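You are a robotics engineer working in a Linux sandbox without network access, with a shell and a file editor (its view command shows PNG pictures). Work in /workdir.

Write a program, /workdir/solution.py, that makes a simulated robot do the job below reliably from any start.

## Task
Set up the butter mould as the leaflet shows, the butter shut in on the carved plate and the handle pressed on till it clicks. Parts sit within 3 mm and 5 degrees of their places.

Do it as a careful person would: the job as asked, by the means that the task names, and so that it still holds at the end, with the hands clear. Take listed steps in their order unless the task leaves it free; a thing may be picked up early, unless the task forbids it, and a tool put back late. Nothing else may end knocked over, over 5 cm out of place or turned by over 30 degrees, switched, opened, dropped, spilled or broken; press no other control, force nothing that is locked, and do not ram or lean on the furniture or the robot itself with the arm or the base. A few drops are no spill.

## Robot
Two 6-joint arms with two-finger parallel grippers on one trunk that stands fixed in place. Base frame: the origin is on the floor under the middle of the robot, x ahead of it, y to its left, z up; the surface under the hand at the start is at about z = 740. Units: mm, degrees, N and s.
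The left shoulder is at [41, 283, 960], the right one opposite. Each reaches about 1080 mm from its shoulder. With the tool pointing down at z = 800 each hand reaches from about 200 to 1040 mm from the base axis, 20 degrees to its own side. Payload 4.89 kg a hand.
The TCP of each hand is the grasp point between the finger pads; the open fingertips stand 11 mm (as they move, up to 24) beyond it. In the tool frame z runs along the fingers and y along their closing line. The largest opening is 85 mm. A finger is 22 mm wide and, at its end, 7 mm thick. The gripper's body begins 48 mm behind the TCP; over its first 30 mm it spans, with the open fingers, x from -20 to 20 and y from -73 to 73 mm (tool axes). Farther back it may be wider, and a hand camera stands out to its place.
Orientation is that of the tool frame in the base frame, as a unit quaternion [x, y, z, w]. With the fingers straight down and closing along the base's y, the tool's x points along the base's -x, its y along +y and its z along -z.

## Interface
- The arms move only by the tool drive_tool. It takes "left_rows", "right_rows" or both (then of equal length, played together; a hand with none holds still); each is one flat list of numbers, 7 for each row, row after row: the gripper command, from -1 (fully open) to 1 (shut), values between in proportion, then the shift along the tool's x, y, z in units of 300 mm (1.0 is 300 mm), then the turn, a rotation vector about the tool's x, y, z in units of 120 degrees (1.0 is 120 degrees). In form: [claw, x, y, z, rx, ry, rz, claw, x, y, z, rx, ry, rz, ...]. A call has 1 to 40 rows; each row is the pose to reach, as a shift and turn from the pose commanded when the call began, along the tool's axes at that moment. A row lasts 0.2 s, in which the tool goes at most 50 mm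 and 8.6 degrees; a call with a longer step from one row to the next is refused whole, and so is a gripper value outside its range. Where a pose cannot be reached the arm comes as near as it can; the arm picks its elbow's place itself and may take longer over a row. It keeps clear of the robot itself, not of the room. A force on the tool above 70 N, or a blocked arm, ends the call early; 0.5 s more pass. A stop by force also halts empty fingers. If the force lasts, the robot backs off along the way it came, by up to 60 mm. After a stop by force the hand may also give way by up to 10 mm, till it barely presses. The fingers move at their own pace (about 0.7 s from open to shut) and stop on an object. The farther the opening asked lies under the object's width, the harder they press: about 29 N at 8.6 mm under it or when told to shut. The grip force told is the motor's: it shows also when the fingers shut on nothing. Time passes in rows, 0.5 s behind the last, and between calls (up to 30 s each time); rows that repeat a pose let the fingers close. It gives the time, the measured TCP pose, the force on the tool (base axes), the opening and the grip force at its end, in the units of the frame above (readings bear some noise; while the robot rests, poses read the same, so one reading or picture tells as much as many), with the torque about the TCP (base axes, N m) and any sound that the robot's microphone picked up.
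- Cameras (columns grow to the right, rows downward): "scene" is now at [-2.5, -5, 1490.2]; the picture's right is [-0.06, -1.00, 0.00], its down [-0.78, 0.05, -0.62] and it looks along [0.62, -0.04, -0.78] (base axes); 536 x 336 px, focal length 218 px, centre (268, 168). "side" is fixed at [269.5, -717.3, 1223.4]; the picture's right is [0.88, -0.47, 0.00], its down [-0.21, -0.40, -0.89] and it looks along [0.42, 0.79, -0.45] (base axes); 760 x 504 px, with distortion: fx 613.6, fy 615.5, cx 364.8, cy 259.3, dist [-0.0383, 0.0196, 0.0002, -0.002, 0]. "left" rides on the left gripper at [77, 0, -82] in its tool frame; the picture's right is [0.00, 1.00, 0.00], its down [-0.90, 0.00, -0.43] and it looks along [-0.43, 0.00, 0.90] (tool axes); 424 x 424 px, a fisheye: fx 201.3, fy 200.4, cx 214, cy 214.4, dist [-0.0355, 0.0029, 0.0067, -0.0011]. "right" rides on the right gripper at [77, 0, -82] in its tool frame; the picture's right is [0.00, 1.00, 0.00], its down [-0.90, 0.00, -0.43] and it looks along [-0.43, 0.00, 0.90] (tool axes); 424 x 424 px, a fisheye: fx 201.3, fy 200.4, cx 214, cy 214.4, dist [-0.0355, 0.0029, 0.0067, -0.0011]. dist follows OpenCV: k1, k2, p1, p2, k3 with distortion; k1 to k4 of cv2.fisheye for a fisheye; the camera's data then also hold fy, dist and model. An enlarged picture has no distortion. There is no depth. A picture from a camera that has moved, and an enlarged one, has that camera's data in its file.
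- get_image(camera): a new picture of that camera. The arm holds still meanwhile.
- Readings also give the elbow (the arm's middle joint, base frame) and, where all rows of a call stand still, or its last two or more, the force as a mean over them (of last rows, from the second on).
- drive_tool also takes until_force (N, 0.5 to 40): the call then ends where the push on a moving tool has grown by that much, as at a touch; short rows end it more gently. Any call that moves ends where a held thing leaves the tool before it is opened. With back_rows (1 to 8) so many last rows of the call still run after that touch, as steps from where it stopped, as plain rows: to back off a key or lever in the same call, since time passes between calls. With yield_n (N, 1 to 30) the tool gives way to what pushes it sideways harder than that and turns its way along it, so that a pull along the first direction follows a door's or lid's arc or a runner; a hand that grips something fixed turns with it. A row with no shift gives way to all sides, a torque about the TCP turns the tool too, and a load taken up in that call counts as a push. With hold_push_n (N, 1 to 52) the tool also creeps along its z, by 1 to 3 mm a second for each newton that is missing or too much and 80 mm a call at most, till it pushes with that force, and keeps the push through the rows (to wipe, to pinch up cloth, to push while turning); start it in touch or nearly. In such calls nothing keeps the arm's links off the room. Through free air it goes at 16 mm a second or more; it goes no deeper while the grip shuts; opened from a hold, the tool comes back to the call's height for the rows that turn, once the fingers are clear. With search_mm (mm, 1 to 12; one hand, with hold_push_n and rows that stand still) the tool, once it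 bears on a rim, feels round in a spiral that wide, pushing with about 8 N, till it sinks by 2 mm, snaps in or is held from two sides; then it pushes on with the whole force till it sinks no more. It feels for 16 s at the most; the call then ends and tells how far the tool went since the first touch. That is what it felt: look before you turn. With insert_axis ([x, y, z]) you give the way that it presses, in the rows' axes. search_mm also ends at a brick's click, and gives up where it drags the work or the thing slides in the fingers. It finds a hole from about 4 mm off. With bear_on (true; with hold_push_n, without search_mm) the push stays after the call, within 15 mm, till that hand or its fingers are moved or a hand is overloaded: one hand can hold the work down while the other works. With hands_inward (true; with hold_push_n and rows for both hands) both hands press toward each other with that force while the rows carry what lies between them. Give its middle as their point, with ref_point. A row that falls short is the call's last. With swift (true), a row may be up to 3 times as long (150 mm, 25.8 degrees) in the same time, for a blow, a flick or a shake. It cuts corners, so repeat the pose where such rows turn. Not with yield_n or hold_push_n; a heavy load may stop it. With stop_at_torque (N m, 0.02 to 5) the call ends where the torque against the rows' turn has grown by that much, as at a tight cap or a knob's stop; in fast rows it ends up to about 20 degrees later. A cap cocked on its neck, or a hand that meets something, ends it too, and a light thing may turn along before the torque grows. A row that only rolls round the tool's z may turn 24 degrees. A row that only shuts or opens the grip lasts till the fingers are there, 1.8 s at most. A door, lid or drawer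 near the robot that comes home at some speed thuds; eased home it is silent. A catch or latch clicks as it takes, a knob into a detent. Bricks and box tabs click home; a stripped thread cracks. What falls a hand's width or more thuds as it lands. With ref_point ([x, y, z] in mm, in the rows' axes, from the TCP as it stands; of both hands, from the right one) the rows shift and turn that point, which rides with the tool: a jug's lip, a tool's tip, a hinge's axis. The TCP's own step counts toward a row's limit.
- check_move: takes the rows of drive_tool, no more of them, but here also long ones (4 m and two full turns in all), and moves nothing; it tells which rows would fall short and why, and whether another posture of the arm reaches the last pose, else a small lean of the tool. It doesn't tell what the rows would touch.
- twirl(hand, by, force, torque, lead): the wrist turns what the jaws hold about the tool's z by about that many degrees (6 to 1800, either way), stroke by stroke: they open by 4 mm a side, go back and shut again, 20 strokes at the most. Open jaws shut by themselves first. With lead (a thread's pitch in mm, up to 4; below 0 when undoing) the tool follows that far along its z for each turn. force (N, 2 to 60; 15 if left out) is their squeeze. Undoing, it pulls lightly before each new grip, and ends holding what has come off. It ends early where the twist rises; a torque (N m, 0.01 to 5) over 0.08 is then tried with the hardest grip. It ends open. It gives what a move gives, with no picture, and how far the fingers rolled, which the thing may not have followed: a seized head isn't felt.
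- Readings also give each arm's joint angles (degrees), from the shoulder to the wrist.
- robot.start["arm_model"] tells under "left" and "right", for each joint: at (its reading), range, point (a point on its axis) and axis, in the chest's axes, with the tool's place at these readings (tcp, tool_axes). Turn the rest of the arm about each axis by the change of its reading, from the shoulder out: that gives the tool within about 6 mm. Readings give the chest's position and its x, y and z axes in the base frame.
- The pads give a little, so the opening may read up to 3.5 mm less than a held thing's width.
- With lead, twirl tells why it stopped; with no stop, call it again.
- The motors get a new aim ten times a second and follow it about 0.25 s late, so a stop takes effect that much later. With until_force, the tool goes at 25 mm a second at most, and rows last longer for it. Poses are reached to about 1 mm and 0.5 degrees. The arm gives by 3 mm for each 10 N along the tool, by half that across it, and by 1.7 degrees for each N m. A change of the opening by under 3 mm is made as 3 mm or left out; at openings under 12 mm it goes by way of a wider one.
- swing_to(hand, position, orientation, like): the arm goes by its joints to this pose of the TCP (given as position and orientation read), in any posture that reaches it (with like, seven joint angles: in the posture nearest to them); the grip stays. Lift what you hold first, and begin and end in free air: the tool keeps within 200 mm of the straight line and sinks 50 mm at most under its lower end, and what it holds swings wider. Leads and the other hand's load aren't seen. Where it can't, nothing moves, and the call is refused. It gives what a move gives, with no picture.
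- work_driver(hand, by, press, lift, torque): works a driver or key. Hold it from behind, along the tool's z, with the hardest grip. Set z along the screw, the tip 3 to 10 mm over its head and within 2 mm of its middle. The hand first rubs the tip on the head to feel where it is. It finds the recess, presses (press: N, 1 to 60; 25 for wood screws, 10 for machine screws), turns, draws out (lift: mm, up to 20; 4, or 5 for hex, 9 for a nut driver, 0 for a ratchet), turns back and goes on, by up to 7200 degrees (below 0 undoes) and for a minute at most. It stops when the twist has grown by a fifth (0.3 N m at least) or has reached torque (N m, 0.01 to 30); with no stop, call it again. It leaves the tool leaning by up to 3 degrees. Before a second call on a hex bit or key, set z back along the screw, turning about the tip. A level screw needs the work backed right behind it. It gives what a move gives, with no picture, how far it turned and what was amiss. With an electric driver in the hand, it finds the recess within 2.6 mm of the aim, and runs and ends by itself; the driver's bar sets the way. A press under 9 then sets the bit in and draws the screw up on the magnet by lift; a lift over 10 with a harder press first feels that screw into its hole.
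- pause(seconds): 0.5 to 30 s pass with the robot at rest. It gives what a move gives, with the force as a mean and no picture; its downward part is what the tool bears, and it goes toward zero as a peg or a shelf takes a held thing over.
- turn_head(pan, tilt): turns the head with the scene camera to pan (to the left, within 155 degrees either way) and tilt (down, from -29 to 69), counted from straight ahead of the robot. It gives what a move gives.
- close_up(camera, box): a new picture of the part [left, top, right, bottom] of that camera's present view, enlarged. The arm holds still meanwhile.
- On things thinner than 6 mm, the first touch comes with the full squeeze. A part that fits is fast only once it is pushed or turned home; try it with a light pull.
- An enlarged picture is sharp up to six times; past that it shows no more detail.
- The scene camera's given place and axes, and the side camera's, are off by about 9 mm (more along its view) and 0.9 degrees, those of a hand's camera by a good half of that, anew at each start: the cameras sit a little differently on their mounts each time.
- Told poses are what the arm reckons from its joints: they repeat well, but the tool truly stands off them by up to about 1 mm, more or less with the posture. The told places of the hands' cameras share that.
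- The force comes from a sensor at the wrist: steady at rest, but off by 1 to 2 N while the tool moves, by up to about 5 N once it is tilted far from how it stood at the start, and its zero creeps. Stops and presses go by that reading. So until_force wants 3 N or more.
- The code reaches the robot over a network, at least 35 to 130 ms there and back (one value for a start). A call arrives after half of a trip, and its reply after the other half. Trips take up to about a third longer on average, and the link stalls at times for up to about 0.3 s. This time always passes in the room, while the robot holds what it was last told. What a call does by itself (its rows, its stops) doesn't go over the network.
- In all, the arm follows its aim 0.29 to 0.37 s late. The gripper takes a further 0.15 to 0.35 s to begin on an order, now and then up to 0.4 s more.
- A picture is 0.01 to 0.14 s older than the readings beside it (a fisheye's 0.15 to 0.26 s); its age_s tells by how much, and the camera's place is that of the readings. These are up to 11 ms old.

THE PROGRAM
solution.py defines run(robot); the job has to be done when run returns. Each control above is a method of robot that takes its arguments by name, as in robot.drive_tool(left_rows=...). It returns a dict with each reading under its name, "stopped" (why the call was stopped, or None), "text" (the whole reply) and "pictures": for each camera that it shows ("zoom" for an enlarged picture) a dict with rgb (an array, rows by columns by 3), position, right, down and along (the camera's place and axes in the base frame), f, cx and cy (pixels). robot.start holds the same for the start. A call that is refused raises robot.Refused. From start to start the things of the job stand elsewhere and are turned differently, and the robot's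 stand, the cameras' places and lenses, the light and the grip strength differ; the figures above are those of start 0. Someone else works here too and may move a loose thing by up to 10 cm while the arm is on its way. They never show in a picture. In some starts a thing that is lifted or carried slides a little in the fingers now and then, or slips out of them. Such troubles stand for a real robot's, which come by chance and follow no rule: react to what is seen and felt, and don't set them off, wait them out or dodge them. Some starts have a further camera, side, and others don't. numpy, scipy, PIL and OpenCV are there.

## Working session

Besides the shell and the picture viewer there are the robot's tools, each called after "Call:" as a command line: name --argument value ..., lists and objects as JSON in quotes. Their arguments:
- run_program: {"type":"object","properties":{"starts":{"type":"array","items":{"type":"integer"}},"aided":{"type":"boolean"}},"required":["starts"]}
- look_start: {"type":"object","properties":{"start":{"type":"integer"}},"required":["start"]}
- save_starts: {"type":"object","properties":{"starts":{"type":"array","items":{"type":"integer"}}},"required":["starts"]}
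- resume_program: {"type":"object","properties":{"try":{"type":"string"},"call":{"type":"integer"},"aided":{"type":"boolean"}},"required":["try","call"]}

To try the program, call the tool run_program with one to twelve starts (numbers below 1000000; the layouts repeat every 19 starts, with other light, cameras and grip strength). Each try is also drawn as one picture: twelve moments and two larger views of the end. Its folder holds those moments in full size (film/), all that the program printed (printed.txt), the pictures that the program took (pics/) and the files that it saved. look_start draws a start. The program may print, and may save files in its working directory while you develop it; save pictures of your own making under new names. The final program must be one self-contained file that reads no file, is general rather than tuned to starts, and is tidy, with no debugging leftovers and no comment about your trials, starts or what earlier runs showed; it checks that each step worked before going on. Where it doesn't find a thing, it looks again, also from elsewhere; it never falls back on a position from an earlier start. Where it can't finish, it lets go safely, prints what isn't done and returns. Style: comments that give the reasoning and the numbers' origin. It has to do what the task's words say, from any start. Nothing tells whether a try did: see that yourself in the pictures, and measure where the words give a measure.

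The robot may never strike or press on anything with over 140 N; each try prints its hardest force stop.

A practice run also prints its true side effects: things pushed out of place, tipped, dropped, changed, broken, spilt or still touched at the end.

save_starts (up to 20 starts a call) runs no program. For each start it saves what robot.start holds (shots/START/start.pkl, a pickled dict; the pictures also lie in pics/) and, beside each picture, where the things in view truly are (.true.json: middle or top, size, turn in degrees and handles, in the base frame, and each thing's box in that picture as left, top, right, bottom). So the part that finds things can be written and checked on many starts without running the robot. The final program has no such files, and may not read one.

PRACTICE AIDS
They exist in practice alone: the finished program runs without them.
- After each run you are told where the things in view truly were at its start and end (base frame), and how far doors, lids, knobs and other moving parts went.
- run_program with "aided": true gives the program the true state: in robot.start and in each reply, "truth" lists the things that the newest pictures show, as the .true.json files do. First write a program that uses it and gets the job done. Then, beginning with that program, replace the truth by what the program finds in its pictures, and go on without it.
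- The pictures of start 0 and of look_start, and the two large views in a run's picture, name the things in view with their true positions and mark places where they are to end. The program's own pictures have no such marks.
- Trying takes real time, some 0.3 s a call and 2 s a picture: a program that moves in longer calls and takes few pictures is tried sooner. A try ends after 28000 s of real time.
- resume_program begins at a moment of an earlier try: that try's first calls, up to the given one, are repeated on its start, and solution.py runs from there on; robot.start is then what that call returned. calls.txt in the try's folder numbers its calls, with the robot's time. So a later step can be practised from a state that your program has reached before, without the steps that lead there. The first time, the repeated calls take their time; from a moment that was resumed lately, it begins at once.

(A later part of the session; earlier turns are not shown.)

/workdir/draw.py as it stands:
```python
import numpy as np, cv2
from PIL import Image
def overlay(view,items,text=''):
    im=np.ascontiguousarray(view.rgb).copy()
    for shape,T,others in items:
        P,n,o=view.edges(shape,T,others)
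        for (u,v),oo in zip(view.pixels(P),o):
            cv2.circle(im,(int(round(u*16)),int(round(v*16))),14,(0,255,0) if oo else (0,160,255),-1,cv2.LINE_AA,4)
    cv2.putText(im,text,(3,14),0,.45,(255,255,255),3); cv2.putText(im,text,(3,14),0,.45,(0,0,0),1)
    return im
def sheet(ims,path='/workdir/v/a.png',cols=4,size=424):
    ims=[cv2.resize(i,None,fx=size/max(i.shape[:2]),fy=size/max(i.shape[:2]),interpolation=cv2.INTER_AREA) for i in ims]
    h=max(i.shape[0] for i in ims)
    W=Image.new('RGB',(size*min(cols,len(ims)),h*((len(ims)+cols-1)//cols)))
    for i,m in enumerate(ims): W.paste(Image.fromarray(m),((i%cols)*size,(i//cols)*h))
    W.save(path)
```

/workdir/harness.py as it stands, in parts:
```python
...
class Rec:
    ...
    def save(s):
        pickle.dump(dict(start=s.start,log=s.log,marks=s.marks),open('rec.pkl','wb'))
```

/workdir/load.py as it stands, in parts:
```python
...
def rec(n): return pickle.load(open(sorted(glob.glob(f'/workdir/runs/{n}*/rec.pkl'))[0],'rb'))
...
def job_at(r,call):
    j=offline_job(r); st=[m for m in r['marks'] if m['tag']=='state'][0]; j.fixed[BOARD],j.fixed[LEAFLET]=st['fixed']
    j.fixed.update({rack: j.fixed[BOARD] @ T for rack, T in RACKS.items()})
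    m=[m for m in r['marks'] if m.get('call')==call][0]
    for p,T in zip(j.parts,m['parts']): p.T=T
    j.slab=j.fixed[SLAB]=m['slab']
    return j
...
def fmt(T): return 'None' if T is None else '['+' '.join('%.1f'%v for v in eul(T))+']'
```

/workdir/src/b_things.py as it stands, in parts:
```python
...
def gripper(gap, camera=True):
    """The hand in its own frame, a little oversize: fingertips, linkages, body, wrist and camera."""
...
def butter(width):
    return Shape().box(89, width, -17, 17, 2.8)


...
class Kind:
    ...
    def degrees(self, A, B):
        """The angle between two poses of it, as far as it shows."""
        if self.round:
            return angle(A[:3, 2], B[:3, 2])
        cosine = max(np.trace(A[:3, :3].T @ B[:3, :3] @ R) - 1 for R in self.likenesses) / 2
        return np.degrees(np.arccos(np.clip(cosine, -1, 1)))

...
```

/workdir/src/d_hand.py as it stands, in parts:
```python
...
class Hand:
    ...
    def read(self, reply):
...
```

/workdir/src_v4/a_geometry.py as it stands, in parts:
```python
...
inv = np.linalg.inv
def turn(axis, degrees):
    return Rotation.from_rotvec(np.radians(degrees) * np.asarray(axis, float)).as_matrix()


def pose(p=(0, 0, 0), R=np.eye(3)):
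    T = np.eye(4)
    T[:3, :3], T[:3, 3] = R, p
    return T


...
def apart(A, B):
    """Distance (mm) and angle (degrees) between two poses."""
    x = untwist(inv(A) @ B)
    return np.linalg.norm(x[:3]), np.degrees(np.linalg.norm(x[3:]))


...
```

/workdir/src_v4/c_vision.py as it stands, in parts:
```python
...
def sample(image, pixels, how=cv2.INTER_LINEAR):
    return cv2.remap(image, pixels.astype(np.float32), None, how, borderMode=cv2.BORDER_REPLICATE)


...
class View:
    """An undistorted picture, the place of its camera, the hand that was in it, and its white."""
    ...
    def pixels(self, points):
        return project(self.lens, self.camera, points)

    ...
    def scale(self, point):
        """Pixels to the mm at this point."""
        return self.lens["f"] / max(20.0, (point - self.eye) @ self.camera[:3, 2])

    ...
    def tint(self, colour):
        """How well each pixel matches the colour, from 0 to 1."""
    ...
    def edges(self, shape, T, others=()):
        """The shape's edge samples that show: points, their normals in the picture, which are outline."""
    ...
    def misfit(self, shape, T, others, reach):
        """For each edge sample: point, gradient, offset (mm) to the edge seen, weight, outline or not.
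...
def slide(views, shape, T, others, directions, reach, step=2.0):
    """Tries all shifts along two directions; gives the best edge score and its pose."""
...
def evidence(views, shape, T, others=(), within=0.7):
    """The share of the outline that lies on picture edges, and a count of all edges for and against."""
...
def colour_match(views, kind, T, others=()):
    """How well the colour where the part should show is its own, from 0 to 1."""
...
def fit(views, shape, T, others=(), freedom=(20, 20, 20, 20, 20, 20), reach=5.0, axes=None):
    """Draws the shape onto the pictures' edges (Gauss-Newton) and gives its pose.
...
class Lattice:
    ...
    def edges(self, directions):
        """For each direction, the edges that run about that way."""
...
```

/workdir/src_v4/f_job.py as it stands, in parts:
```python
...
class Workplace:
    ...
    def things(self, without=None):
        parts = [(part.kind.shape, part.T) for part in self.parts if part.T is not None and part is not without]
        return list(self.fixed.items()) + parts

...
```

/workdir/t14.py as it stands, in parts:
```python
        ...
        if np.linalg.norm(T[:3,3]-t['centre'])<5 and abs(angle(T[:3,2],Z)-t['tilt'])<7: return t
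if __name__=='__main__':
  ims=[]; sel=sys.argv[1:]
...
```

```bash
cd /workdir && cat > t29.py <<'EOF'
# benchmark of sight_load: collects in-hand views; stage 1 = cache
exec(open('load.py').read())
import re,os
cases=[]
for f in sorted(glob.glob('runs/02[79]*/rec.pkl')):
    r=pickle.load(open(f,'rb'))
    if not [m for m in r['marks'] if m['tag']=='state']: continue
    ms=[m for m in r['marks'] if 'call' in m]
    for i,m in enumerate(ms[:-1]):
        if m['tag'].endswith('sight_load'):
            j=job_at(r,m['call'])
            k=min((k for k,p in enumerate(j.parts) if p.T is not None),key=lambda k:apart(j.parts[k].T,m['tool']@m['held'])[0])
            cases.append(dict(run=f[5:-8],m=m,pic=r['log'][m['call']-1][2]['pictures']['zoom'],k=k,after=ms[i+1]['held'],state=[x for x in r['marks'] if x['tag']=='state'][0]))
pickle.dump(cases,open('/tmp/loads.pkl','wb')); print(len(cases))
for c in cases:
    d=apart(c['m']['held'],c['after'])
    if d[0]>2.5 or d[1]>2.5: print(c['run'],c['m']['call'],c['k'],c['m']['tag'],fmt(c['m']['held']),fmt(c['after']))
EOF
python3 t29.py
```

```text
402
027_start1 128 3 /pick_up/sight_load [0.0 0.0 29.9 180.0 0.0 180.0] [-1.7 -0.1 32.0 179.8 2.0 -180.0]
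027_start27 244 7 /pick_up/sight_load [9.0 0.0 10.5 180.0 -72.0 180.0] [9.8 -0.1 10.3 179.9 -68.4 -180.0]
027_start33 77 1 /insert/sight_load [0.6 0.5 36.0 -179.6 -0.1 -180.0] [0.9 0.6 44.3 -179.5 -0.2 -180.0]
027_start33 156 4 /pick_up/sight_load [0.0 0.0 29.9 180.0 0.0 180.0] [-2.2 0.0 32.0 179.6 1.9 179.9]
027_start33 158 4 /insert/sight_load [-2.2 0.0 32.0 179.6 1.9 179.9] [-0.7 0.2 36.1 179.9 -0.3 179.9]
027_start33 242 6 /insert/sight_load [0.1 0.1 11.1 179.9 0.1 -179.6] [0.1 -0.0 14.8 179.7 0.3 -179.7]
027_start37 104 2 /insert/sight_load [-0.1 0.1 35.7 179.7 0.5 180.0] [1.6 -0.3 40.1 179.5 -2.9 -179.8]
027_start37 267 7 /pick_up/sight_load [9.0 0.0 27.7 0.0 -42.0 -180.0] [9.6 0.2 26.8 0.0 -46.1 -180.0]
027_start6 248 4 /pick_up/sight_load [0.0 0.0 29.9 180.0 0.0 180.0] [0.0 -0.0 35.0 179.2 -0.2 -179.9]
027_start6 257 4 /insert/sight_load [-0.1 0.3 34.9 180.0 -0.6 -179.9] [0.2 0.3 38.2 -180.0 -1.0 -179.8]
029_start23 51 0 /insert/sight_load [-0.4 0.4 24.1 -179.8 -0.6 179.8] [-0.5 0.2 20.0 -179.5 5.5 179.8]
029_start23 55 0 /insert/sight_load [-0.5 0.2 20.0 -179.5 5.5 179.8] [-0.2 0.3 23.7 -179.4 -0.3 179.6]
029_start23 58 0 /insert/sight_load [-0.2 0.3 23.7 -179.4 -0.3 179.6] [-0.4 0.3 20.1 -179.2 5.9 179.7]
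029_start23 62 0 /insert/sight_load [-0.4 0.3 20.1 -179.2 5.9 179.7] [-0.4 0.4 23.6 -179.2 0.2 179.6]
029_start23 69 0 /insert/sight_load [-0.3 0.4 23.6 -179.1 0.2 179.5] [-0.5 0.4 23.1 -179.1 3.0 179.4]
029_start23 76 0 /insert/sight_load [-0.6 0.4 23.2 -179.0 2.8 179.4] [-0.2 0.4 22.6 -178.9 -1.0 179.4]
029_start23 79 0 /insert/sight_load [-0.2 0.4 22.6 -178.9 -1.0 179.4] [-0.5 0.4 19.3 -178.7 4.6 179.5]
029_start23 83 0 /insert/sight_load [-0.5 0.4 19.3 -178.7 4.6 179.5] [-0.2 0.4 22.5 -178.7 -1.0 179.4]
029_start32 138 3 /insert/sight_load [-1.0 0.0 30.5 179.7 0.0 -179.9] [-0.8 0.2 33.4 179.9 -0.2 -179.9]
029_start33 104 2 /insert/sight_load [0.4 0.3 36.1 -179.9 0.2 -180.0] [0.4 0.0 40.7 179.7 0.5 179.8]
029_start33 218 6 /insert/sight_load [-0.3 0.0 13.5 -179.8 -0.1 0.3] [-0.1 -0.0 19.2 -179.6 0.2 0.3]
029_start33 261 7 /insert/sight_load [0.7 0.4 16.2 180.0 -19.2 -180.0] [1.1 0.3 19.2 179.8 -15.5 -180.0]
```

```bash
cd /workdir && cat > t30.py <<'EOF'
exec(open('load.py').read())
from multiprocessing import Pool
cases=pickle.load(open('/tmp/loads.pkl','rb'))
def setup(c):
    m=c['m']; j=job_at(dict(marks=[c['state'],m]),m['call']); p=j.parts[c['k']]
    v=View(c['pic'],m['camera'],[(gripper(round(m['gap']),False),m['tool'])],m['white'])
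    shape=butter(m['gap']) if p.kind.soft and abs(m['gap']-45)<4 else p.kind.shape
    ref=c['after']
    if c['run']=='029_start23' and c['k']==0 and m['call']<95: ref=pose((-0.3,0.4,23.6),Rotation.from_euler('xyz',(180.7,0,179.6),degrees=True).as_matrix())
    return j,p,v,shape,ref
def inner(v,kind,shape,T,others):
    pts,_,off,w,out=v.misfit(shape,T,others,1.4)
    if not len(pts): return 0,0
    near=w*(np.abs(off)<max(0.7,1/v.scale(T[:3,3])))
    P,nrm,_=v.edges(shape,T,others); px=v.pixels(P); s=v.scale(T[:3,3])
    t=np.maximum(*[sample(v.tint(kind.colour),(px+k*s*nrm)[None])[0] for k in (-1.5,1.5)])
    return (1.7*near*(0.2+0.8*t)-0.7)@np.where(out,1,0.5), (near*t)[out].sum()/max(out.sum(),15)
def one(i):
    c=cases[i]; j,p,v,shape,ref=setup(c); tool=c['m']['tool']; others=j.things(p); views=[v]; rng=np.random.default_rng(i); out=[]
    for d in ((0,0,0),(rng.uniform(-3,3),-rng.uniform(3,10),rng.uniform(-6,6)),(rng.uniform(-2,2),rng.uniform(-4,4),rng.uniform(-12,12))):
        held=pose((d[0],0,d[1]))@pose(15*Z,turn(Y,d[2]))@pose(-15*Z)@ref; place,R=held[:3,3],held[:3,:3]
        starts=(tool@pose(R=turn(Y,pitch))@held for pitch in (0,-4,4,-8,8,-13,13,-19,19))
        slid=sorted((slide(views,shape,T,others,tool[:3,[0,2]].T,14) for T in starts),key=lambda s:-s[0])
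        freedom=(5,0.7,5,1,6,1) if abs(R[1]).max()>0.997 else (5,3,5,8,6,3)
        fits=[fit(views,shape,T,others,freedom,3,tool[:3,:3]) for T in (tool@held,*(T for _,T in slid[:5]))]
        out.append([(*evidence(views,shape,T,others),colour_match(views,p.kind,T,others),*inner(v,p.kind,shape,T,others),sum(apart(T,fits[0])),sum(apart(T,tool@held)),np.linalg.norm((T-tool@ref)[:3,3]),p.kind.degrees(T,tool@ref)) for T in fits])
    return out
if __name__=='__main__':
    with Pool(2) as P: res=P.map(one,range(len(cases)))
    np.save('/tmp/loads.npy',np.array(res))
EOF
export OMP_NUM_THREADS=1 OPENBLAS_NUM_THREADS=1; time python3 t30.py; cat > t31.py <<'EOF'
import numpy as np,pickle
np.set_printoptions(precision=2,suppress=True,linewidth=200)
A=np.load('/tmp/loads.npy'); cases=pickle.load(open('/tmp/loads.pkl','rb'))
share,count,col,icount,ishare,d0,dp,e,a=np.moveaxis(A,-1,0)
bad=(e>2)|(a>2.5)
print('oracle',bad.all(-1).sum(0),'oracle4',bad[...,:4].all(-1).sum(0))
def ev(name,s,n=4,show=False):
    b=np.take_along_axis(bad,s[...,:n].argmax(-1)[...,None],-1)[...,0]; print(name,b.sum(0))
    if show:
        for i,k in zip(*np.nonzero(b)): print('   ',i,cases[i]['run'],cases[i]['m']['call'],cases[i]['k'],k,A[i,k,s[i,k,:n].argmax()],A[i,k,(e+a)[i,k].argmin()])
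ev('now',count-0.5*d0)
for w in (0.25,0.5,1): ev(f'inner {w}',icount-w*d0); ev(f'inner6 {w}',icount-w*d0,6)
for w in (30,100,200): ev(f'col {w}',count+w*col-0.5*d0)
for w in (0.002,0.005,0.01): ev(f'cert {w}',share+0.3*col-w*d0);ev(f'ishare {w}',ishare-w*d0)
ev('inner',icount-0.5*d0,4,True)
EOF
python3 t31.py
```

```text
oracle [ 2 11 12] oracle4 [ 2 14 13]
now [11 38 30]
inner 0.25 [15 43 37]
inner6 0.25 [18 45 39]
inner 0.5 [13 43 41]
inner6 0.5 [14 42 42]
inner 1 [ 6 50 50]
inner6 1 [ 6 50 49]
col 30 [10 38 27]
col 100 [ 8 34 29]
col 200 [ 8 35 30]
cert 0.002 [23 70 41]
ishare 0.002 [42 84 70]
cert 0.005 [12 71 49]
ishare 0.005 [25 85 72]
cert 0.01 [ 7 83 63]
ishare 0.01 [ 16 100  85]
inner [13 43 41]
    3 027_start1 56 0 1 [ 0.95 47.88  0.91 47.88  0.95  0.    6.94  2.91  2.31] [ 1.   63.    0.91 44.23  0.76  5.23  8.75  0.01  0.06]
    5 027_start1 76 1 1 [ 0.92 68.55  0.84 65.88  0.9   8.26 10.79  4.04  4.85] [ 0.78 87.79  0.81 61.64  0.62  7.15  8.74  0.8   0.19]
    7 027_start1 83 1 2 [ 0.95 71.63  0.82 71.57  0.95 20.66 19.76  6.61  4.67] [ 0.89 95.89  0.79 58.24  0.64  9.65  8.28  3.38  1.65]
    9 027_start1 103 2 1 [ 0.85 65.44  0.83 65.44  0.85 11.88 12.79  5.11  5.59] [ 0.79 76.96  0.8  42.59  0.58  3.31  3.95  3.03  0.53]
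    10 027_start1 106 2 1 [ 0.88 71.99  0.81 71.97  0.88  8.89 14.58  1.84  2.71] [ 0.89 98.28  0.8  47.91  0.58  2.17  7.72  2.4   0.1 ]
    11 027_start1 110 2 1 [ 0.86 66.91  0.81 66.91  0.86 10.96  9.12  5.21  5.28] [ 0.8  46.04  0.82 39.04  0.74  6.06  6.58  5.63  2.65]
    11 027_start1 110 2 2 [ 0.84 55.39  0.81 55.39  0.84 25.06 26.19  4.84  8.68] [ 0.79 44.39  0.82 37.38  0.73 17.38 15.58  5.66  2.62]
    38 027_start24 75 1 1 [ 0.88 96.11  0.82 96.1   0.88  0.    2.45  2.75  2.36] [ 0.85 96.44  0.82 96.44  0.85  2.93  5.23  1.55  1.27]
    39 027_start24 77 1 2 [  0.91 106.58   0.83 101.98   0.88  16.37  16.48   3.49   4.16] [  0.87 112.87   0.81  98.11   0.78   8.88   8.91   0.03   0.04]
    40 027_start24 80 1 2 [ 0.8  77.7   0.82 71.93  0.76 19.32 18.95  4.5   2.45] [ 0.83 89.54  0.8  62.76  0.68 11.63 11.42  0.64  1.26]
    42 027_start24 102 2 1 [  0.91 100.33   0.83 100.33   0.91   0.07   6.11   2.84   2.54] [ 0.72 69.74  0.83 69.74  0.72  5.32  8.77  3.4   0.21]
    43 027_start24 104 2 1 [ 0.92 82.62  0.83 82.61  0.92  3.61  3.47  3.55  4.27] [  0.9  104.7    0.81  84.6    0.78   9.35   9.61   0.03   0.25]
    53 027_start24 165 4 1 [ 0.94 59.7   0.52 47.93  0.8   6.76  5.79  3.71  2.54] [ 0.98 61.8   0.56 54.87  0.9  10.98 10.81  0.02  0.02]
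    66 027_start27 128 3 0 [ 0.97 59.85  0.86 59.85  0.97  4.25  4.4   1.75  2.64] [ 0.89 54.6   0.87 54.6   0.89  0.07  0.1   0.06  0.04]
    66 027_start27 128 3 2 [ 0.97 58.85  0.86 58.85  0.97  9.66  8.44  1.95  2.89] [ 0.89 54.6   0.87 54.6   0.89 11.   11.2   0.    0.03]
    70 027_start27 157 4 2 [ 0.87 53.01  0.8  53.01  0.87  0.    2.14  2.84  0.94] [ 0.88 52.9   0.81 52.9   0.88  2.6   3.28  1.62  2.12]
    76 027_start27 195 5 1 [ 1.   49.85  0.81 30.07  0.73  7.    8.77  1.98  2.67] [ 0.94 53.2   0.81 31.49  0.64 11.34 12.26  0.03  0.08]
    76 027_start27 195 5 2 [ 1.   49.87  0.81 30.05  0.73  3.8   8.88  1.95  2.6 ] [ 0.98 53.95  0.81 31.87  0.67  3.97  7.68  0.24  0.54]
    100 027_start33 129 3 2 [ 0.9  56.83  0.93 56.83  0.9   0.    1.75  4.4   2.43] [ 0.92 58.31  0.94 58.31  0.92  6.87  6.34  0.08  0.11]
    101 027_start33 131 3 1 [ 0.98 65.8   0.51 47.53  0.78  0.    8.42  2.49  0.53] [ 0.98 65.8   0.53 48.03  0.78  3.02 10.04  0.02  0.02]
    121 027_start37 77 1 1 [ 0.77 72.23  0.8  69.99  0.76  0.    5.21  2.48  1.83] [ 0.86 56.35  0.8  55.24  0.85  4.53  9.69  1.07  0.83]
    125 027_start37 104 2 1 [ 0.99 87.8   0.8  87.1   0.98  2.14  5.07  4.95  3.02] [ 0.73 57.77  0.79 42.85  0.64  8.46  7.81  3.43  3.16]
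    125 027_start37 104 2 2 [ 0.98 86.1   0.8  85.36  0.97 11.8  12.94  4.99  2.98] [ 0.75 61.95  0.79 52.08  0.69  5.95  6.88  2.5   2.67]
    126 027_start37 107 2 1 [ 0.93 85.    0.8  83.27  0.91  9.68  8.34  5.32  2.97] [ 0.93 85.    0.8  83.27  0.91  9.68  8.34  5.32  2.97]
    126 027_start37 107 2 2 [ 0.93 84.96  0.8  83.26  0.91  5.85  9.1   5.31  2.98] [ 0.8  67.25  0.81 48.74  0.68 15.01 16.55  0.58  3.7 ]
    127 027_start37 111 2 1 [ 0.89 75.2   0.78 74.74  0.89  2.49  3.1   4.94  3.75] [ 0.84 72.09  0.79 70.07  0.82 11.25 11.54  2.1   1.49]
    127 027_start37 111 2 2 [ 0.92 77.75  0.78 76.35  0.9   9.25  9.5   4.91  2.63] [ 0.65 47.19  0.79 26.67  0.51  0.    0.7   2.4   2.  ]
    148 027_start37 267 7 2 [ 0.95 61.38  0.99 52.89  0.85  3.42 15.26  3.07  2.29] [ 0.95 50.26  0.99 40.99  0.83  5.99 17.81  1.12  2.17]
    149 027_start37 269 7 1 [ 0.93 60.94  1.   53.05  0.84 10.13 13.36  3.11  2.43] [ 0.95 51.    1.   43.09  0.85  3.67  6.78  1.8   2.95]
    149 027_start37 269 7 2 [ 0.95 51.    1.   43.17  0.85  2.16  5.39  1.7   2.67] [ 0.83 49.45  1.   42.48  0.74  7.03  9.09  0.23  1.07]
    158 027_start6 148 0 2 [ 0.89 40.6   0.95 40.6   0.89 10.14 14.41  2.44  1.78] [ 1.   63.    0.95 40.87  0.71 11.4  14.33  0.05  0.05]
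    161 027_start6 172 1 1 [ 0.88 70.68  0.83 70.39  0.87  0.    4.    6.59  4.96] [ 0.78 61.11  0.81 55.43  0.73 11.27 10.68  1.61  0.38]
    162 027_start6 176 1 1 [ 0.79 60.15  0.82 59.96  0.79 20.35 19.51 12.54 10.28] [ 0.74 57.67  0.81 51.32  0.69  5.98  7.1   1.21  0.35]
    168 027_start6 223 3 1 [ 0.97 62.1   0.46 48.53  0.81  0.    5.38  2.34  0.42] [ 0.97 62.1   0.47 48.25  0.81  2.76  7.12  0.01  0.02]
    199 029_start22 106 2 2 [ 0.93 81.77  0.83 77.84  0.9  22.47 22.6   2.73  5.57] [ 0.87 79.57  0.82 61.33  0.74 17.42 17.41  1.15  2.2 ]
    200 029_start22 110 2 1 [ 0.93 67.3   0.8  66.23  0.92  3.97  4.23  5.65  4.07] [ 0.99 69.55  0.81 68.99  0.98 13.54 13.5   0.11  0.21]
    201 029_start22 128 3 1 [ 0.94 66.98  0.85 65.65  0.93  0.    3.    4.87  0.38] [ 0.86 56.5   0.84 56.5   0.86  5.26  7.51  0.03  0.02]
    210 029_start22 192 5 0 [ 0.92 46.2   0.79 42.18  0.87 22.66 22.67  7.18 15.48] [ 1.   49.91  0.76 18.32  0.56  0.    0.06  0.01  0.05]
    210 029_start22 192 5 1 [ 0.92 46.2   0.79 42.2   0.87 21.15 20.46  7.17 15.52] [ 1.   49.91  0.76 18.33  0.56  5.27  8.89  0.02  0.07]
    210 029_start22 192 5 2 [ 0.92 46.2   0.79 42.25  0.87 22.76 22.56  7.15 15.58] [ 1.   50.75  0.76 19.21  0.56  0.08  5.53  0.01  0.06]
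    212 029_start22 199 5 1 [ 0.72 27.71  0.81 26.55  0.7  19.46 20.25  8.79 15.4 ] [ 0.97 35.09  0.79 19.35  0.69  5.84  5.29  0.02  0.05]
    212 029_start22 199 5 2 [ 0.89 29.2   0.77 21.2   0.73  6.24  9.76  3.53  2.67] [ 0.97 35.07  0.79 19.33  0.69  7.82 11.24  0.01  0.03]
    223 029_start23 51 0 2 [ 1.   56.    0.84 35.28  0.7   0.15  6.98  3.65  5.54] [ 1.   48.35  0.89 38.47  0.85 10.4  10.6   0.17  1.09]
    228 029_start23 69 0 0 [ 0.96 52.6   0.9  32.4   0.66  0.    3.48  0.5   2.98] [ 0.96 52.6   0.9  32.4   0.66  0.    3.48  0.5   2.98]
    228 029_start23 69 0 1 [ 0.96 52.6   0.9  32.34  0.66  7.9   8.73  0.52  2.96] [ 0.96 52.6   0.9  32.34  0.66  7.9   8.73  0.52  2.96]
    228 029_start23 69 0 2 [ 0.96 52.6   0.9  32.38  0.66  0.    4.07  0.47  3.03] [ 0.96 52.6   0.9  32.39  0.66  0.15  4.22  0.52  2.97]
    229 029_start23 72 0 0 [ 1.   45.8   0.86 27.67  0.73  0.    3.33  0.52  2.81] [ 1.   45.8   0.86 27.67  0.73  0.    3.33  0.52  2.81]
    229 029_start23 72 0 1 [ 1.   45.8   0.86 27.62  0.73 11.53 12.32  0.52  2.81] [ 1.   45.8   0.86 27.62  0.73 11.53 12.32  0.52  2.81]
    229 029_start23 72 0 2 [ 1.   45.8   0.86 27.64  0.73  0.    1.89  0.51  2.83] [ 1.   45.8   0.86 27.62  0.73  0.04  1.9   0.52  2.81]
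    235 029_start23 94 0 0 [ 1.   56.    0.66 54.53  0.98  3.15  5.67  1.7   3.97] [ 1.   56.    0.66 48.8   0.89  0.04  2.7   0.8   1.89]
    235 029_start23 94 0 1 [ 1.   56.    0.66 54.55  0.98  0.    3.27  1.72  3.94] [ 1.   56.    0.66 48.8   0.89  3.16  6.41  0.82  1.85]
    235 029_start23 94 0 2 [ 1.   56.    0.66 54.55  0.98  3.15  5.24  1.72  3.93] [ 1.   56.    0.66 48.8   0.89  0.14  5.62  0.8   1.9 ]
    244 029_start23 162 2 1 [  0.86 103.04   0.81  93.67   0.81   5.26   7.04   3.94   4.86] [  0.88 115.06   0.79 114.96   0.87   9.83   8.79   0.44   0.37]
    252 029_start23 216 4 1 [ 0.95 53.15  0.79 53.15  0.95  0.    6.37  2.28  2.04] [ 0.89 51.6   0.8  51.6   0.89  4.45 10.58  0.09  0.06]
    258 029_start23 277 5 0 [ 0.85 38.77  0.75 31.64  0.75 28.62 28.62  8.66 19.96] [ 1.   51.    0.7  17.04  0.54  0.    0.01  0.    0.01]
    258 029_start23 277 5 1 [ 0.85 38.75  0.75 31.64  0.75 30.82 30.42  8.67 19.91] [ 1.   51.    0.7  17.04  0.54 11.88 12.24  0.01  0.01]
    259 029_start23 281 5 1 [ 0.86 39.59  0.72 30.13  0.73 29.96 29.92 14.48 19.77] [ 0.98 36.45  0.72 19.37  0.68  9.58  8.34  0.05  0.11]
    263 029_start23 327 6 0 [ 0.98 65.57  0.95 65.55  0.98  0.99  3.12  2.64  0.48] [ 0.88 62.43  0.96 62.42  0.88  0.    2.28  1.81  0.47]
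    263 029_start23 327 6 1 [ 0.98 65.57  0.95 65.55  0.98  7.92  8.48  2.64  0.48] [ 0.86 59.69  0.96 59.69  0.86  8.06  8.19  1.66  0.43]
    263 029_start23 327 6 2 [ 0.98 65.51  0.95 65.49  0.98  8.54 10.68  2.58  0.49] [ 0.98 65.51  0.95 65.49  0.98  8.54 10.68  2.58  0.49]
    271 029_start24 56 0 2 [ 0.94 45.93  0.91 45.91  0.94  0.    4.79  2.2   1.8 ] [ 1.   58.75  0.91 46.97  0.85  3.99  2.91  0.02  0.02]
    272 029_start24 75 1 2 [ 0.81 86.29  0.84 86.29  0.81 12.71 14.86  2.73  1.12] [ 0.81 86.29  0.84 86.29  0.81 12.71 14.86  2.73  1.12]
    276 029_start24 102 2 2 [ 0.88 97.01  0.82 97.01  0.88 10.15  9.06  1.75  3.06] [  0.96 119.86   0.83 119.7    0.96   8.12   6.92   0.51   0.82]
    279 029_start24 111 2 1 [ 0.88 98.76  0.82 95.49  0.86  7.69  7.33  3.79  4.  ] [  0.87 108.4    0.81  89.52   0.75  15.33  14.91   0.05   0.09]
    279 029_start24 111 2 2 [ 0.88 98.66  0.82 95.39  0.86  0.    0.86  3.79  3.99] [  0.87 108.41   0.81  89.55   0.75   7.8    8.25   0.05   0.09]
    287 029_start24 165 4 1 [ 0.97 59.91  0.52 47.3   0.81  5.94  8.38  3.51  2.4 ] [ 0.98 62.79  0.56 52.8   0.87 11.7  14.06  0.01  0.01]
    288 029_start24 226 5 0 [ 0.76 33.03  0.81 30.73  0.72  6.62  6.54  3.26  3.29] [ 0.74 28.39  0.81 25.64  0.69  0.    0.09  0.04  0.04]
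    288 029_start24 226 5 2 [ 0.89 35.97  0.82 33.25  0.85 12.99 13.36  6.44  7.03] [ 0.73 28.22  0.81 25.54  0.69 13.15 13.52  0.02  0.02]
    293 029_start24 252 5 1 [ 0.81 35.96  0.79 30.56  0.74 18.44 21.23  8.5  17.05] [ 1.   48.5   0.77 31.63  0.71 11.46 11.22  0.13  0.26]
    293 029_start24 252 5 2 [ 0.79 30.51  0.77 30.51  0.79 13.   13.51 11.69  7.84] [ 1.   45.1   0.77 28.4   0.71  8.88 12.98  0.04  0.08]
    300 029_start24 305 7 1 [ 0.76 30.75  0.8  22.38  0.72  0.    3.67  6.64  0.33] [ 0.93 39.12  0.83 23.83  0.67  6.88  8.34  0.03  0.06]
    301 029_start24 309 7 1 [ 0.72 29.2   0.81 22.06  0.7   0.    4.77  4.68  0.08] [ 0.92 35.97  0.85 22.03  0.68  4.86  6.04  0.09  0.18]
    306 029_start28 73 1 1 [ 0.74 73.29  0.82 72.7   0.74 10.4  10.17  5.95  4.85] [ 0.83 89.26  0.81 89.22  0.83 12.65 13.08  1.74  2.79]
    306 029_start28 73 1 2 [ 0.91 98.77  0.82 98.77  0.91 12.47 13.65  2.07  0.66] [ 0.91 98.77  0.82 98.77  0.91 12.47 13.65  2.07  0.66]
    307 029_start28 75 1 1 [  0.96 111.34   0.83 111.27   0.96   9.61  13.24   3.99   4.62] [  0.84 106.43   0.81  88.32   0.74   6.68   9.8    0.02   0.02]
    308 029_start28 78 1 0 [ 0.89 99.93  0.83 99.92  0.89  8.48  8.48  3.88  4.59] [  0.88 108.66   0.8   79.27   0.7    0.     0.02   0.01   0.01]
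    308 029_start28 78 1 2 [ 0.82 66.18  0.83 66.15  0.82  2.67  6.93  6.    5.96] [ 0.75 72.37  0.8  41.84  0.57 12.14 16.17  0.84  1.47]
    309 029_start28 82 1 0 [ 0.89 84.63  0.81 84.55  0.89  8.64  8.65  3.94  4.71] [ 0.83 98.4   0.8  77.2   0.7   0.    0.07  0.03  0.04]
    309 029_start28 82 1 1 [ 0.87 79.92  0.81 79.83  0.87 16.85 14.46  3.94  4.72] [ 0.74 67.24  0.79 49.16  0.63  6.73  4.77  2.54  2.19]
    310 029_start28 100 2 2 [ 0.84 97.78  0.8  97.78  0.84 13.06 10.74  8.24  4.84] [ 0.87 90.64  0.81 90.64  0.87  7.73  9.57  1.97  0.31]
    312 029_start28 105 2 2 [ 0.83 90.35  0.84 90.17  0.83  0.75  2.82  4.08  5.32] [  0.95 117.55   0.81  89.57   0.77   9.66  10.02   0.08   0.05]
    313 029_start28 109 2 2 [ 0.91 95.31  0.8  93.9   0.9   3.68  4.23  3.75  2.14] [  0.92 108.15   0.8   89.17   0.8    6.07   6.33   0.05   0.08]
    314 029_start28 127 3 0 [ 0.93 60.1   0.86 60.1   0.93  6.78  6.78  2.19  4.59] [ 0.89 53.6   0.85 53.6   0.89  0.    0.05  0.02  0.03]
    314 029_start28 127 3 2 [ 0.91 54.39  0.86 54.39  0.91  5.16  7.3   2.78  4.  ] [ 0.9  55.3   0.85 55.3   0.9   5.86  8.81  0.1   0.06]
    317 029_start28 136 3 2 [ 0.92 58.65  0.5  46.27  0.78  0.    2.42  4.09  3.24] [ 0.98 62.8   0.54 49.19  0.82  7.33  7.19  0.03  0.05]
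    341 029_start32 84 1 1 [ 0.87 63.07  0.82 63.    0.87 11.79 10.66  5.93  6.16] [ 0.82 84.05  0.8  51.4   0.63  7.01  6.39  1.41  0.51]
    341 029_start32 84 1 2 [ 0.87 62.48  0.82 62.45  0.87  7.31  6.64  6.02  6.9 ] [ 0.84 87.97  0.8  52.71  0.63  8.69  7.87  1.39  0.51]
    343 029_start32 104 2 2 [  0.92 100.36   0.84 100.34   0.92   0.     0.81   4.34   5.68] [  0.87 106.55   0.82  99.58   0.83   9.53   9.18   0.63   0.55]
    346 029_start32 129 3 0 [ 0.89 49.55  0.9  49.55  0.89  3.84  3.69  1.15  2.54] [ 0.79 46.7   0.89 46.7   0.79  0.    0.62  0.14  0.48]
    346 029_start32 129 3 1 [ 0.95 57.27  0.88 57.27  0.95  9.73 14.64  1.73  3.35] [ 0.86 51.2   0.9  51.2   0.86  7.95 13.06  1.94  1.  ]
    346 029_start32 129 3 2 [ 0.89 51.88  0.9  51.88  0.89  0.    4.92  3.14  1.63] [ 0.81 48.4   0.89 48.4   0.81  5.05  5.45  0.14  0.49]
    350 029_start32 156 4 2 [ 0.89 54.14  0.84 54.14  0.89 14.08 12.52  4.09  2.27] [ 0.89 54.14  0.84 54.14  0.89 14.08 12.52  4.09  2.27]
    351 029_start32 158 4 1 [ 0.83 46.3   0.41 38.46  0.73  0.    1.86  7.4   3.33] [ 0.92 57.    0.47 42.16  0.75 10.74 10.92  0.01  0.03]
    361 029_start32 227 6 2 [ 0.87 59.95  1.   58.61  0.86 12.7  13.9   3.43  4.59] [ 0.8  43.81  0.99 43.15  0.79 18.46 20.02  3.21  3.99]
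    378 029_start33 107 2 1 [ 0.83 62.65  0.82 60.39  0.81  0.    1.8   3.77  3.22] [ 0.77 51.81  0.8  45.66  0.72  7.07  8.27  1.4   0.5 ]
    396 029_start33 243 7 2 [ 0.93 54.93  1.   53.17  0.91  9.77  6.99  5.    4.19] [ 0.97 54.22  0.99 46.84  0.87  0.    3.45  1.1   1.65]
    397 029_start33 245 7 0 [ 0.94 57.3   0.95 50.33  0.86  8.96  7.97  4.94  3.04] [ 0.97 52.7   0.95 41.54  0.82  0.    2.52  0.77  1.75]
real	3m37.710s
user	7m9.355s
sys	0m1.501s
```

```bash
cd /workdir && cat > t30.py <<'EOF'
exec(open('load.py').read())
from multiprocessing import Pool
cases=pickle.load(open('/tmp/loads.pkl','rb'))
def setup(c):
    m=c['m']; j=job_at(dict(marks=[c['state'],m]),m['call']); p=j.parts[c['k']]
    v=View(c['pic'],m['camera'],[(gripper(round(m['gap']),False),m['tool'])],m['white'])
    shape=butter(m['gap']) if p.kind.soft and abs(m['gap']-45)<4 else p.kind.shape
    ref=c['after']
    if c['run']=='029_start23' and c['k']==0 and m['call']<95: ref=pose((-0.3,0.4,23.6),Rotation.from_euler('xyz',(180.7,0,179.6),degrees=True).as_matrix())
    return j,p,v,shape,ref
def detail(v,kind,shape,T,others):
    pts,_,off,w,out=v.misfit(shape,T,others,1.4)
    if not len(pts): return np.zeros((0,4))
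    P,nrm,_=v.edges(shape,T,others); px=v.pixels(P); s=v.scale(T[:3,3])
    t=np.maximum(*[sample(v.tint(kind.colour),(px+k*s*nrm)[None])[0] for k in (-1.5,1.5)])
    return np.c_[off,w,out,t]
def one(i):
    c=cases[i]; j,p,v,shape,ref=setup(c); tool=c['m']['tool']; others=j.things(p); views=[v]; rng=np.random.default_rng(i); out=[]
    for d in ((0,0,0),(rng.uniform(-2,2),-rng.uniform(3,10),rng.uniform(-4,4)),(rng.uniform(-2,2),rng.uniform(-4,4),rng.uniform(-12,12))):
        held=pose((d[0],0,d[1]))@pose(15*Z,turn(Y,d[2]))@pose(-15*Z)@ref; place,R=held[:3,3],held[:3,:3]
        starts=(tool@pose(R=turn(Y,pitch))@held for pitch in (0,-4,4,-8,8,-13,13,-19,19))
        slid=sorted((slide(views,shape,T,others,tool[:3,[0,2]].T,14) for T in starts),key=lambda s:-s[0])
        freedom=(5,0.7,5,1,6,1) if abs(R[1]).max()>0.997 else (5,3,5,8,6,3)
        fits=[fit(views,shape,T,others,freedom,3,tool[:3,:3]) for T in (tool@held,*(T for _,T in slid[:5]))]
        out.append([dict(T=inv(tool)@T,held=held,ref=ref,d=detail(v,p.kind,shape,T,others),col=colour_match(views,p.kind,T,others),e=np.linalg.norm((T-tool@ref)[:3,3]),a=p.kind.degrees(T,tool@ref)) for T in fits])
    return out
if __name__=='__main__':
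    with Pool(2) as P: res=P.map(one,range(len(cases)))
    pickle.dump(res,open('/tmp/fits.pkl','wb'))
EOF
export OMP_NUM_THREADS=1 OPENBLAS_NUM_THREADS=1; time python3 t30.py; cat > t31.py <<'EOF'
exec(open('load.py').read())
res=pickle.load(open('/tmp/fits.pkl','rb')); cases=pickle.load(open('/tmp/loads.pkl','rb'))
def M(f): return np.array([[[f(x,q) for x in q] for q in c] for c in res])
e,a,col=M(lambda x,q:x['e']),M(lambda x,q:x['a']),M(lambda x,q:x['col'])
d0=M(lambda x,q:apart(x['T'],q[0]['T'])); dp=M(lambda x,q:apart(x['T'],x['held']))
bad=(e>2.5)|(a>3); kinds=np.array([c['k'] for c in cases])
print('oracle',bad.all(-1).sum(0),'oracle4',bad[...,:4].all(-1).sum(0))
def ev(name,s,n=4,show=False):
    b=np.take_along_axis(bad,s[...,:n].argmax(-1)[...,None],-1)[...,0]; print(name,b.sum(0),[int(b[kinds==k].sum()) for k in range(8)])
    if show:
        for i,k in zip(*np.nonzero(b)): print('   ',i,cases[i]['run'],cases[i]['m']['call'],cases[i]['k'],k,fmt(inv(res[i][k][0]['ref'])@res[i][k][s[i,k,:n].argmax()]['T']),s[i,k],(e+a)[i,k])
def cnt(d,sig,neg,hard=False,tw=0):
    near=d[:,1]*((abs(d[:,0])<sig) if hard else np.exp(-(d[:,0]/sig)**2))*(1-tw+tw*d[:,3])
    return ((1+neg)*near-neg)@np.where(d[:,2],1,.5)
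if __name__=='__main__':
  ev('now',M(lambda x,q:cnt(x['d'],.7,.7,True))-.5*d0.sum(-1))
  for sig in (.25,.4,.7):
    for neg in (.3,.7,1.5):
      for tw in (0,.4):
        C=M(lambda x,q:cnt(x['d'],sig,neg,False,tw))
        ev(f'{sig} {neg} {tw}',C-.3*dp[...,0]-1*dp[...,1],6)
EOF
python3 t31.py
```

```text
oracle [0 2 8] oracle4 [0 7 9]
now [ 7 31 24] [17, 7, 14, 5, 4, 7, 3, 5]
0.25 0.3 0 [18 24 37] [5, 11, 35, 3, 5, 1, 4, 15]
0.25 0.3 0.4 [17 25 37] [5, 13, 36, 3, 5, 1, 4, 12]
0.25 0.7 0 [18 24 33] [5, 10, 32, 3, 7, 1, 4, 13]
0.25 0.7 0.4 [18 26 34] [5, 12, 34, 3, 6, 1, 4, 13]
0.25 1.5 0 [23 37 40] [5, 19, 43, 4, 7, 0, 6, 16]
0.25 1.5 0.4 [28 41 42] [5, 25, 49, 4, 6, 0, 6, 16]
0.4 0.3 0 [ 8 13 28] [6, 7, 16, 2, 2, 1, 4, 11]
0.4 0.3 0.4 [10 13 35] [6, 8, 24, 2, 1, 2, 4, 11]
0.4 0.7 0 [10 12 26] [6, 4, 18, 2, 3, 1, 4, 10]
0.4 0.7 0.4 [11 13 29] [5, 5, 22, 2, 3, 1, 4, 11]
0.4 1.5 0 [12 18 29] [6, 7, 23, 3, 5, 1, 4, 10]
0.4 1.5 0.4 [13 20 30] [5, 6, 28, 3, 5, 1, 4, 11]
0.7 0.3 0 [ 7 14 27] [8, 5, 15, 2, 4, 3, 3, 8]
0.7 0.3 0.4 [ 7 14 30] [7, 6, 18, 2, 3, 4, 4, 7]
0.7 0.7 0 [ 5  9 21] [8, 3, 9, 2, 2, 1, 3, 7]
0.7 0.7 0.4 [ 5 10 22] [6, 4, 12, 2, 2, 1, 4, 6]
0.7 1.5 0 [ 8 10 22] [7, 3, 13, 3, 1, 2, 4, 7]
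0.7 1.5 0.4 [ 8 14 24] [6, 5, 16, 3, 1, 4, 4, 7]
real	3m58.295s
user	7m48.853s
sys	0m2.080s
```

```bash
cd /workdir && cat > t32.py <<'EOF'
__name__='x'
exec(open('t31.py').read())
for sig,neg in ((.55,.7),(.7,.7),(.7,1)):
  C=M(lambda x,q:cnt(x['d'],sig,neg))
  for cw in (0,60,150):
    for a1,a2 in ((.3,1),(.5,.5),(.5,1.2),(1,1)):
        ev(f'{sig} {neg} {cw} {a1} {a2}',C+cw*col-a1*dp[...,0]-a2*dp[...,1],6)
C=M(lambda x,q:cnt(x['d'],.7,.7))
ev('',C+100*col-.5*dp[...,0]-1*dp[...,1],6,True)
EOF
python3 t32.py
```

```text
oracle [0 2 8] oracle4 [0 7 9]
0.55 0.7 0 0.3 1 [ 5  9 24] [7, 3, 11, 2, 1, 1, 4, 9]
0.55 0.7 0 0.5 0.5 [ 6 11 20] [6, 3, 12, 2, 1, 1, 5, 7]
0.55 0.7 0 0.5 1.2 [ 5 12 23] [7, 3, 12, 3, 2, 1, 4, 8]
0.55 0.7 0 1 1 [ 5 17 21] [7, 3, 13, 5, 2, 1, 4, 8]
0.55 0.7 60 0.3 1 [ 6  9 22] [6, 3, 12, 2, 1, 1, 4, 8]
0.55 0.7 60 0.5 0.5 [ 6 11 20] [6, 3, 12, 2, 1, 1, 5, 7]
0.55 0.7 60 0.5 1.2 [ 5 11 25] [6, 4, 13, 3, 2, 1, 4, 8]
0.55 0.7 60 1 1 [ 5 16 22] [7, 4, 13, 5, 2, 1, 4, 7]
0.55 0.7 150 0.3 1 [ 6  9 26] [5, 5, 12, 4, 3, 1, 4, 7]
0.55 0.7 150 0.5 0.5 [ 7 14 18] [5, 3, 13, 3, 2, 2, 5, 6]
0.55 0.7 150 0.5 1.2 [ 5 13 28] [6, 5, 14, 5, 4, 1, 4, 7]
0.55 0.7 150 1 1 [ 5 17 23] [6, 4, 15, 4, 4, 1, 4, 7]
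0.7 0.7 0 0.3 1 [ 5  9 21] [8, 3, 9, 2, 2, 1, 3, 7]
0.7 0.7 0 0.5 0.5 [ 5 12 21] [9, 3, 9, 3, 2, 1, 4, 7]
0.7 0.7 0 0.5 1.2 [ 5 10 20] [8, 3, 10, 2, 2, 1, 3, 6]
0.7 0.7 0 1 1 [ 5 19 19] [8, 3, 12, 4, 4, 1, 4, 7]
0.7 0.7 60 0.3 1 [ 5  7 20] [6, 3, 9, 2, 1, 1, 3, 7]
0.7 0.7 60 0.5 0.5 [ 6 10 20] [6, 3, 10, 4, 1, 2, 3, 7]
0.7 0.7 60 0.5 1.2 [ 5 11 21] [7, 4, 11, 2, 2, 1, 3, 7]
0.7 0.7 60 1 1 [ 5 16 19] [7, 3, 12, 4, 4, 1, 3, 6]
0.7 0.7 150 0.3 1 [ 5 11 22] [6, 4, 11, 4, 3, 1, 3, 6]
0.7 0.7 150 0.5 0.5 [ 6 12 18] [5, 3, 12, 3, 2, 2, 3, 6]
0.7 0.7 150 0.5 1.2 [ 4 13 22] [5, 4, 11, 4, 4, 2, 3, 6]
0.7 0.7 150 1 1 [ 4 16 21] [6, 4, 12, 4, 5, 2, 3, 5]
0.7 1 0 0.3 1 [ 5 11 22] [8, 3, 10, 3, 2, 1, 4, 7]
0.7 1 0 0.5 0.5 [ 6  9 21] [8, 2, 9, 3, 1, 2, 4, 7]
0.7 1 0 0.5 1.2 [ 5 11 21] [8, 3, 10, 3, 2, 1, 4, 6]
0.7 1 0 1 1 [ 5 16 20] [8, 4, 12, 4, 2, 1, 4, 6]
0.7 1 60 0.3 1 [ 5  9 21] [6, 3, 10, 3, 1, 1, 4, 7]
0.7 1 60 0.5 0.5 [ 6  9 19] [6, 2, 10, 3, 1, 2, 4, 6]
0.7 1 60 0.5 1.2 [ 5 10 21] [7, 3, 10, 2, 2, 1, 4, 7]
0.7 1 60 1 1 [ 5 16 19] [7, 4, 12, 4, 3, 1, 4, 5]
0.7 1 150 0.3 1 [ 6  8 21] [6, 3, 11, 3, 1, 2, 3, 6]
0.7 1 150 0.5 0.5 [ 6 11 19] [5, 3, 11, 4, 1, 2, 4, 6]
0.7 1 150 0.5 1.2 [ 5 10 22] [6, 3, 11, 4, 3, 1, 3, 6]
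0.7 1 150 1 1 [ 5 12 19] [5, 3, 11, 4, 3, 1, 4, 5]
 [ 5 11 20] [6, 4, 11, 3, 2, 1, 3, 6]
    7 027_start1 83 1 2 [-2.0 0.3 2.7 0.4 1.6 -0.1] [ 94.56  88.54 150.79 130.28  98.71  96.81] [10.81 16.69  5.03 11.28 14.07 16.49]
    11 027_start1 110 2 2 [6.6 -0.0 6.1 0.4 9.2 0.0] [ 99.25 103.21 109.02  95.32  88.75 110.19] [12.49 13.52  8.28 11.86 11.45 18.2 ]
    16 027_start1 157 4 1 [-0.5 -0.2 5.4 0.0 2.9 0.3] [126.01 124.35 125.63 120.46 103.52  77.98] [ 8.28  3.98  0.18  4.26 11.16 25.85]
    66 027_start27 128 3 2 [0.3 0.0 2.4 0.2 -3.7 -0.1] [112.61 128.93 128.64 130.62 131.15 111.25] [10.99  0.21  0.03  4.83  6.14 14.09]
    100 027_start33 129 3 2 [-0.4 -0.1 -4.4 0.1 2.4 -0.1] [145.33 140.15 137.51 136.48 126.94 127.28] [ 6.83  0.64  0.19  2.97 17.91 15.07]
    125 027_start37 104 2 1 [1.1 -0.1 4.9 -0.4 -2.9 0.1] [149.64 121.27 149.64 122.18 105.78  93.08] [ 7.97  9.33  7.97 11.02 20.71 43.43]
    125 027_start37 104 2 2 [1.1 -0.1 4.9 -0.4 -3.0 0.1] [100.61 115.54 141.66  97.72 119.39 120.78] [10.06 10.97  7.97 20.71 10.62  5.17]
    126 027_start37 107 2 2 [0.7 -0.2 5.3 -0.5 -2.9 0.2] [110.59 127.76 143.92 111.12 113.84 120.09] [11.74  8.53  8.29 17.64 26.84  4.28]
    127 027_start37 111 2 1 [1.7 0.0 4.8 0.2 -3.8 -0.0] [119.87 142.25 129.47 142.22 104.6  101.58] [ 6.8   8.9  10.23  7.63 20.88  4.34]
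    127 027_start37 111 2 2 [-2.1 -0.1 2.6 -0.2 1.6 0.1] [109.77 125.26 131.94 122.59 132.12  89.14] [ 4.4  10.12  7.54 10.28  4.93 29.68]
    130 027_start37 130 2 1 [1.5 0.1 3.0 0.7 -2.9 -0.3] [135.02 134.02 133.94 116.96 110.4   74.24] [ 6.38  0.21  6.39  3.64 18.79 33.63]
    148 027_start37 267 7 0 [2.6 -0.3 1.2 0.3 -1.8 -0.0] [146.95 149.15 139.03 149.03 134.71 145.66] [0.43 4.68 4.06 5.49 5.5  6.7 ]
    148 027_start37 267 7 1 [2.6 -0.3 1.2 0.3 -1.9 0.0] [115.74 132.04 139.11 147.12 127.05 146.37] [2.92 4.58 1.91 4.78 8.17 6.01]
    148 027_start37 267 7 2 [2.8 -0.3 1.4 0.3 -2.8 0.0] [131.94 128.14 140.85 141.12 119.06 138.85] [4.61 3.28 5.35 5.92 6.55 7.28]
    199 029_start22 106 2 2 [2.0 -0.3 1.9 0.3 -5.5 -0.5] [ 89.1  122.17 125.68 109.58  94.55  98.81] [14.66  3.35  8.31  3.52 29.37 15.39]
    201 029_start22 128 3 1 [1.2 0.6 4.8 -0.1 0.4 -0.0] [138.86 134.12 135.64 138.34 123.92 102.65] [ 5.33  0.03  0.1   0.15  2.35 12.35]
    223 029_start23 51 0 2 [0.2 -0.0 3.6 0.2 -5.5 0.0] [129.11 127.69 129.99 130.75 127.88 128.76] [9.21 1.26 9.17 9.19 1.3  9.24]
    228 029_start23 69 0 0 [0.2 0.0 0.4 0.1 -3.0 0.1] [134.61 134.61  91.84 134.94  84.91 105.02] [ 3.48  3.48 19.33  3.5  22.11  3.9 ]
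    231 029_start23 79 0 1 [0.2 -0.0 4.3 0.3 -4.6 0.0] [ 96.14 131.57 128.37 131.55 128.31  97.9 ] [13.12  8.93  2.08  8.95  2.1  20.79]
    235 029_start23 94 0 0 [0.8 -0.0 1.5 -0.1 -4.0 0.0] [113.97 114.07 113.86 114.71  94.84  91.19] [ 2.71  2.7   2.75  5.67 15.78  5.24]
    235 029_start23 94 0 1 [0.7 0.0 1.6 -0.1 -3.9 0.1] [118.15 113.1  100.39 118.15 118.01  90.15] [ 5.65  2.69 15.73  5.65  5.67 18.28]
    235 029_start23 94 0 2 [0.7 0.0 1.6 -0.1 -3.9 0.1] [112.67 116.83 112.64  96.8   97.3   87.7 ] [ 2.76  5.65  2.71 15.77 15.6   5.22]
    263 029_start23 327 6 0 [1.9 0.1 1.8 0.2 -0.4 -0.2] [151.16 153.8  135.84 154.04  99.99 128.96] [ 2.28  3.12  4.89  3.11 23.91  7.24]
    263 029_start23 327 6 2 [1.9 0.1 1.8 0.2 -0.4 -0.2] [121.67 146.39 146.28 131.88 121.88 109.86] [10.07  3.11  3.08  5.52  6.5  21.  ]
    272 029_start24 75 1 2 [-2.7 0.1 0.5 0.2 -1.1 0.0] [ 95.02 142.69 138.92 111.55 105.28  81.9 ] [12.95  3.85  5.74 14.49 18.77 17.34]
    279 029_start24 111 2 1 [3.1 0.0 -4.9 0.1 -3.9 0.1] [132.36 139.2  127.08 116.95 109.15 118.48] [12.73  9.69 10.17 16.54 38.61 26.15]
    288 029_start24 226 5 2 [3.2 -0.6 5.6 -0.6 7.0 0.7] [ 78.27  95.23 105.52 105.14  80.89  96.51] [13.14  0.05 13.47 13.2  23.74  2.69]
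    308 029_start28 78 1 2 [3.4 0.0 4.9 0.1 -6.0 0.1] [115.7  131.55 114.34 131.42 119.03 127.95] [11.2  11.96 14.21  2.32  4.28 26.16]
    343 029_start32 104 2 2 [3.9 0.3 1.9 0.4 -5.7 0.1] [173.02 156.17 130.64 141.82 135.7  121.11] [10.02  1.17  2.47 12.51 13.03 18.62]
    350 029_start32 156 4 2 [2.7 0.2 -3.1 0.2 -2.2 -0.2] [113.26 118.61 116.59 114.3  114.16 106.7 ] [13.31  6.36  6.69 15.73  8.8  17.17]
    361 029_start32 227 6 2 [-2.7 -0.0 2.1 -0.2 -4.6 -0.3] [113.64 135.02 138.72 118.35 123.41 116.93] [14.79  7.46  8.02 14.01  9.55  7.2 ]
    373 029_start33 77 1 1 [-0.3 0.0 2.6 -0.1 1.0 0.0] [158.79 155.17 121.68 116.03 102.45  91.32] [ 3.55  0.14  8.87  7.05 21.83 33.93]
    379 029_start33 111 2 1 [2.6 0.0 4.7 -0.1 -4.9 0.1] [134.52 134.86 128.47 135.65  96.41 117.62] [10.48  2.56  1.44 10.26 43.66 15.22]
    396 029_start33 243 7 2 [-4.5 -0.2 2.2 0.1 4.2 -0.0] [140.97 140.97 136.3  141.24 140.8  131.29] [ 2.75  2.75  5.83  9.19 10.11  7.62]
    397 029_start33 245 7 0 [-4.5 -0.0 2.0 -0.1 3.0 0.0] [135.67 135.67 132.64 138.44 130.59 114.52] [2.52 2.52 7.43 7.97 8.45 8.24]
    397 029_start33 245 7 2 [-2.1 0.1 1.0 0.0 -5.8 -0.0] [136.5  136.   133.52 136.5  132.4  130.52] [ 8.17  6.72  0.39  8.17  8.06 10.52]
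```

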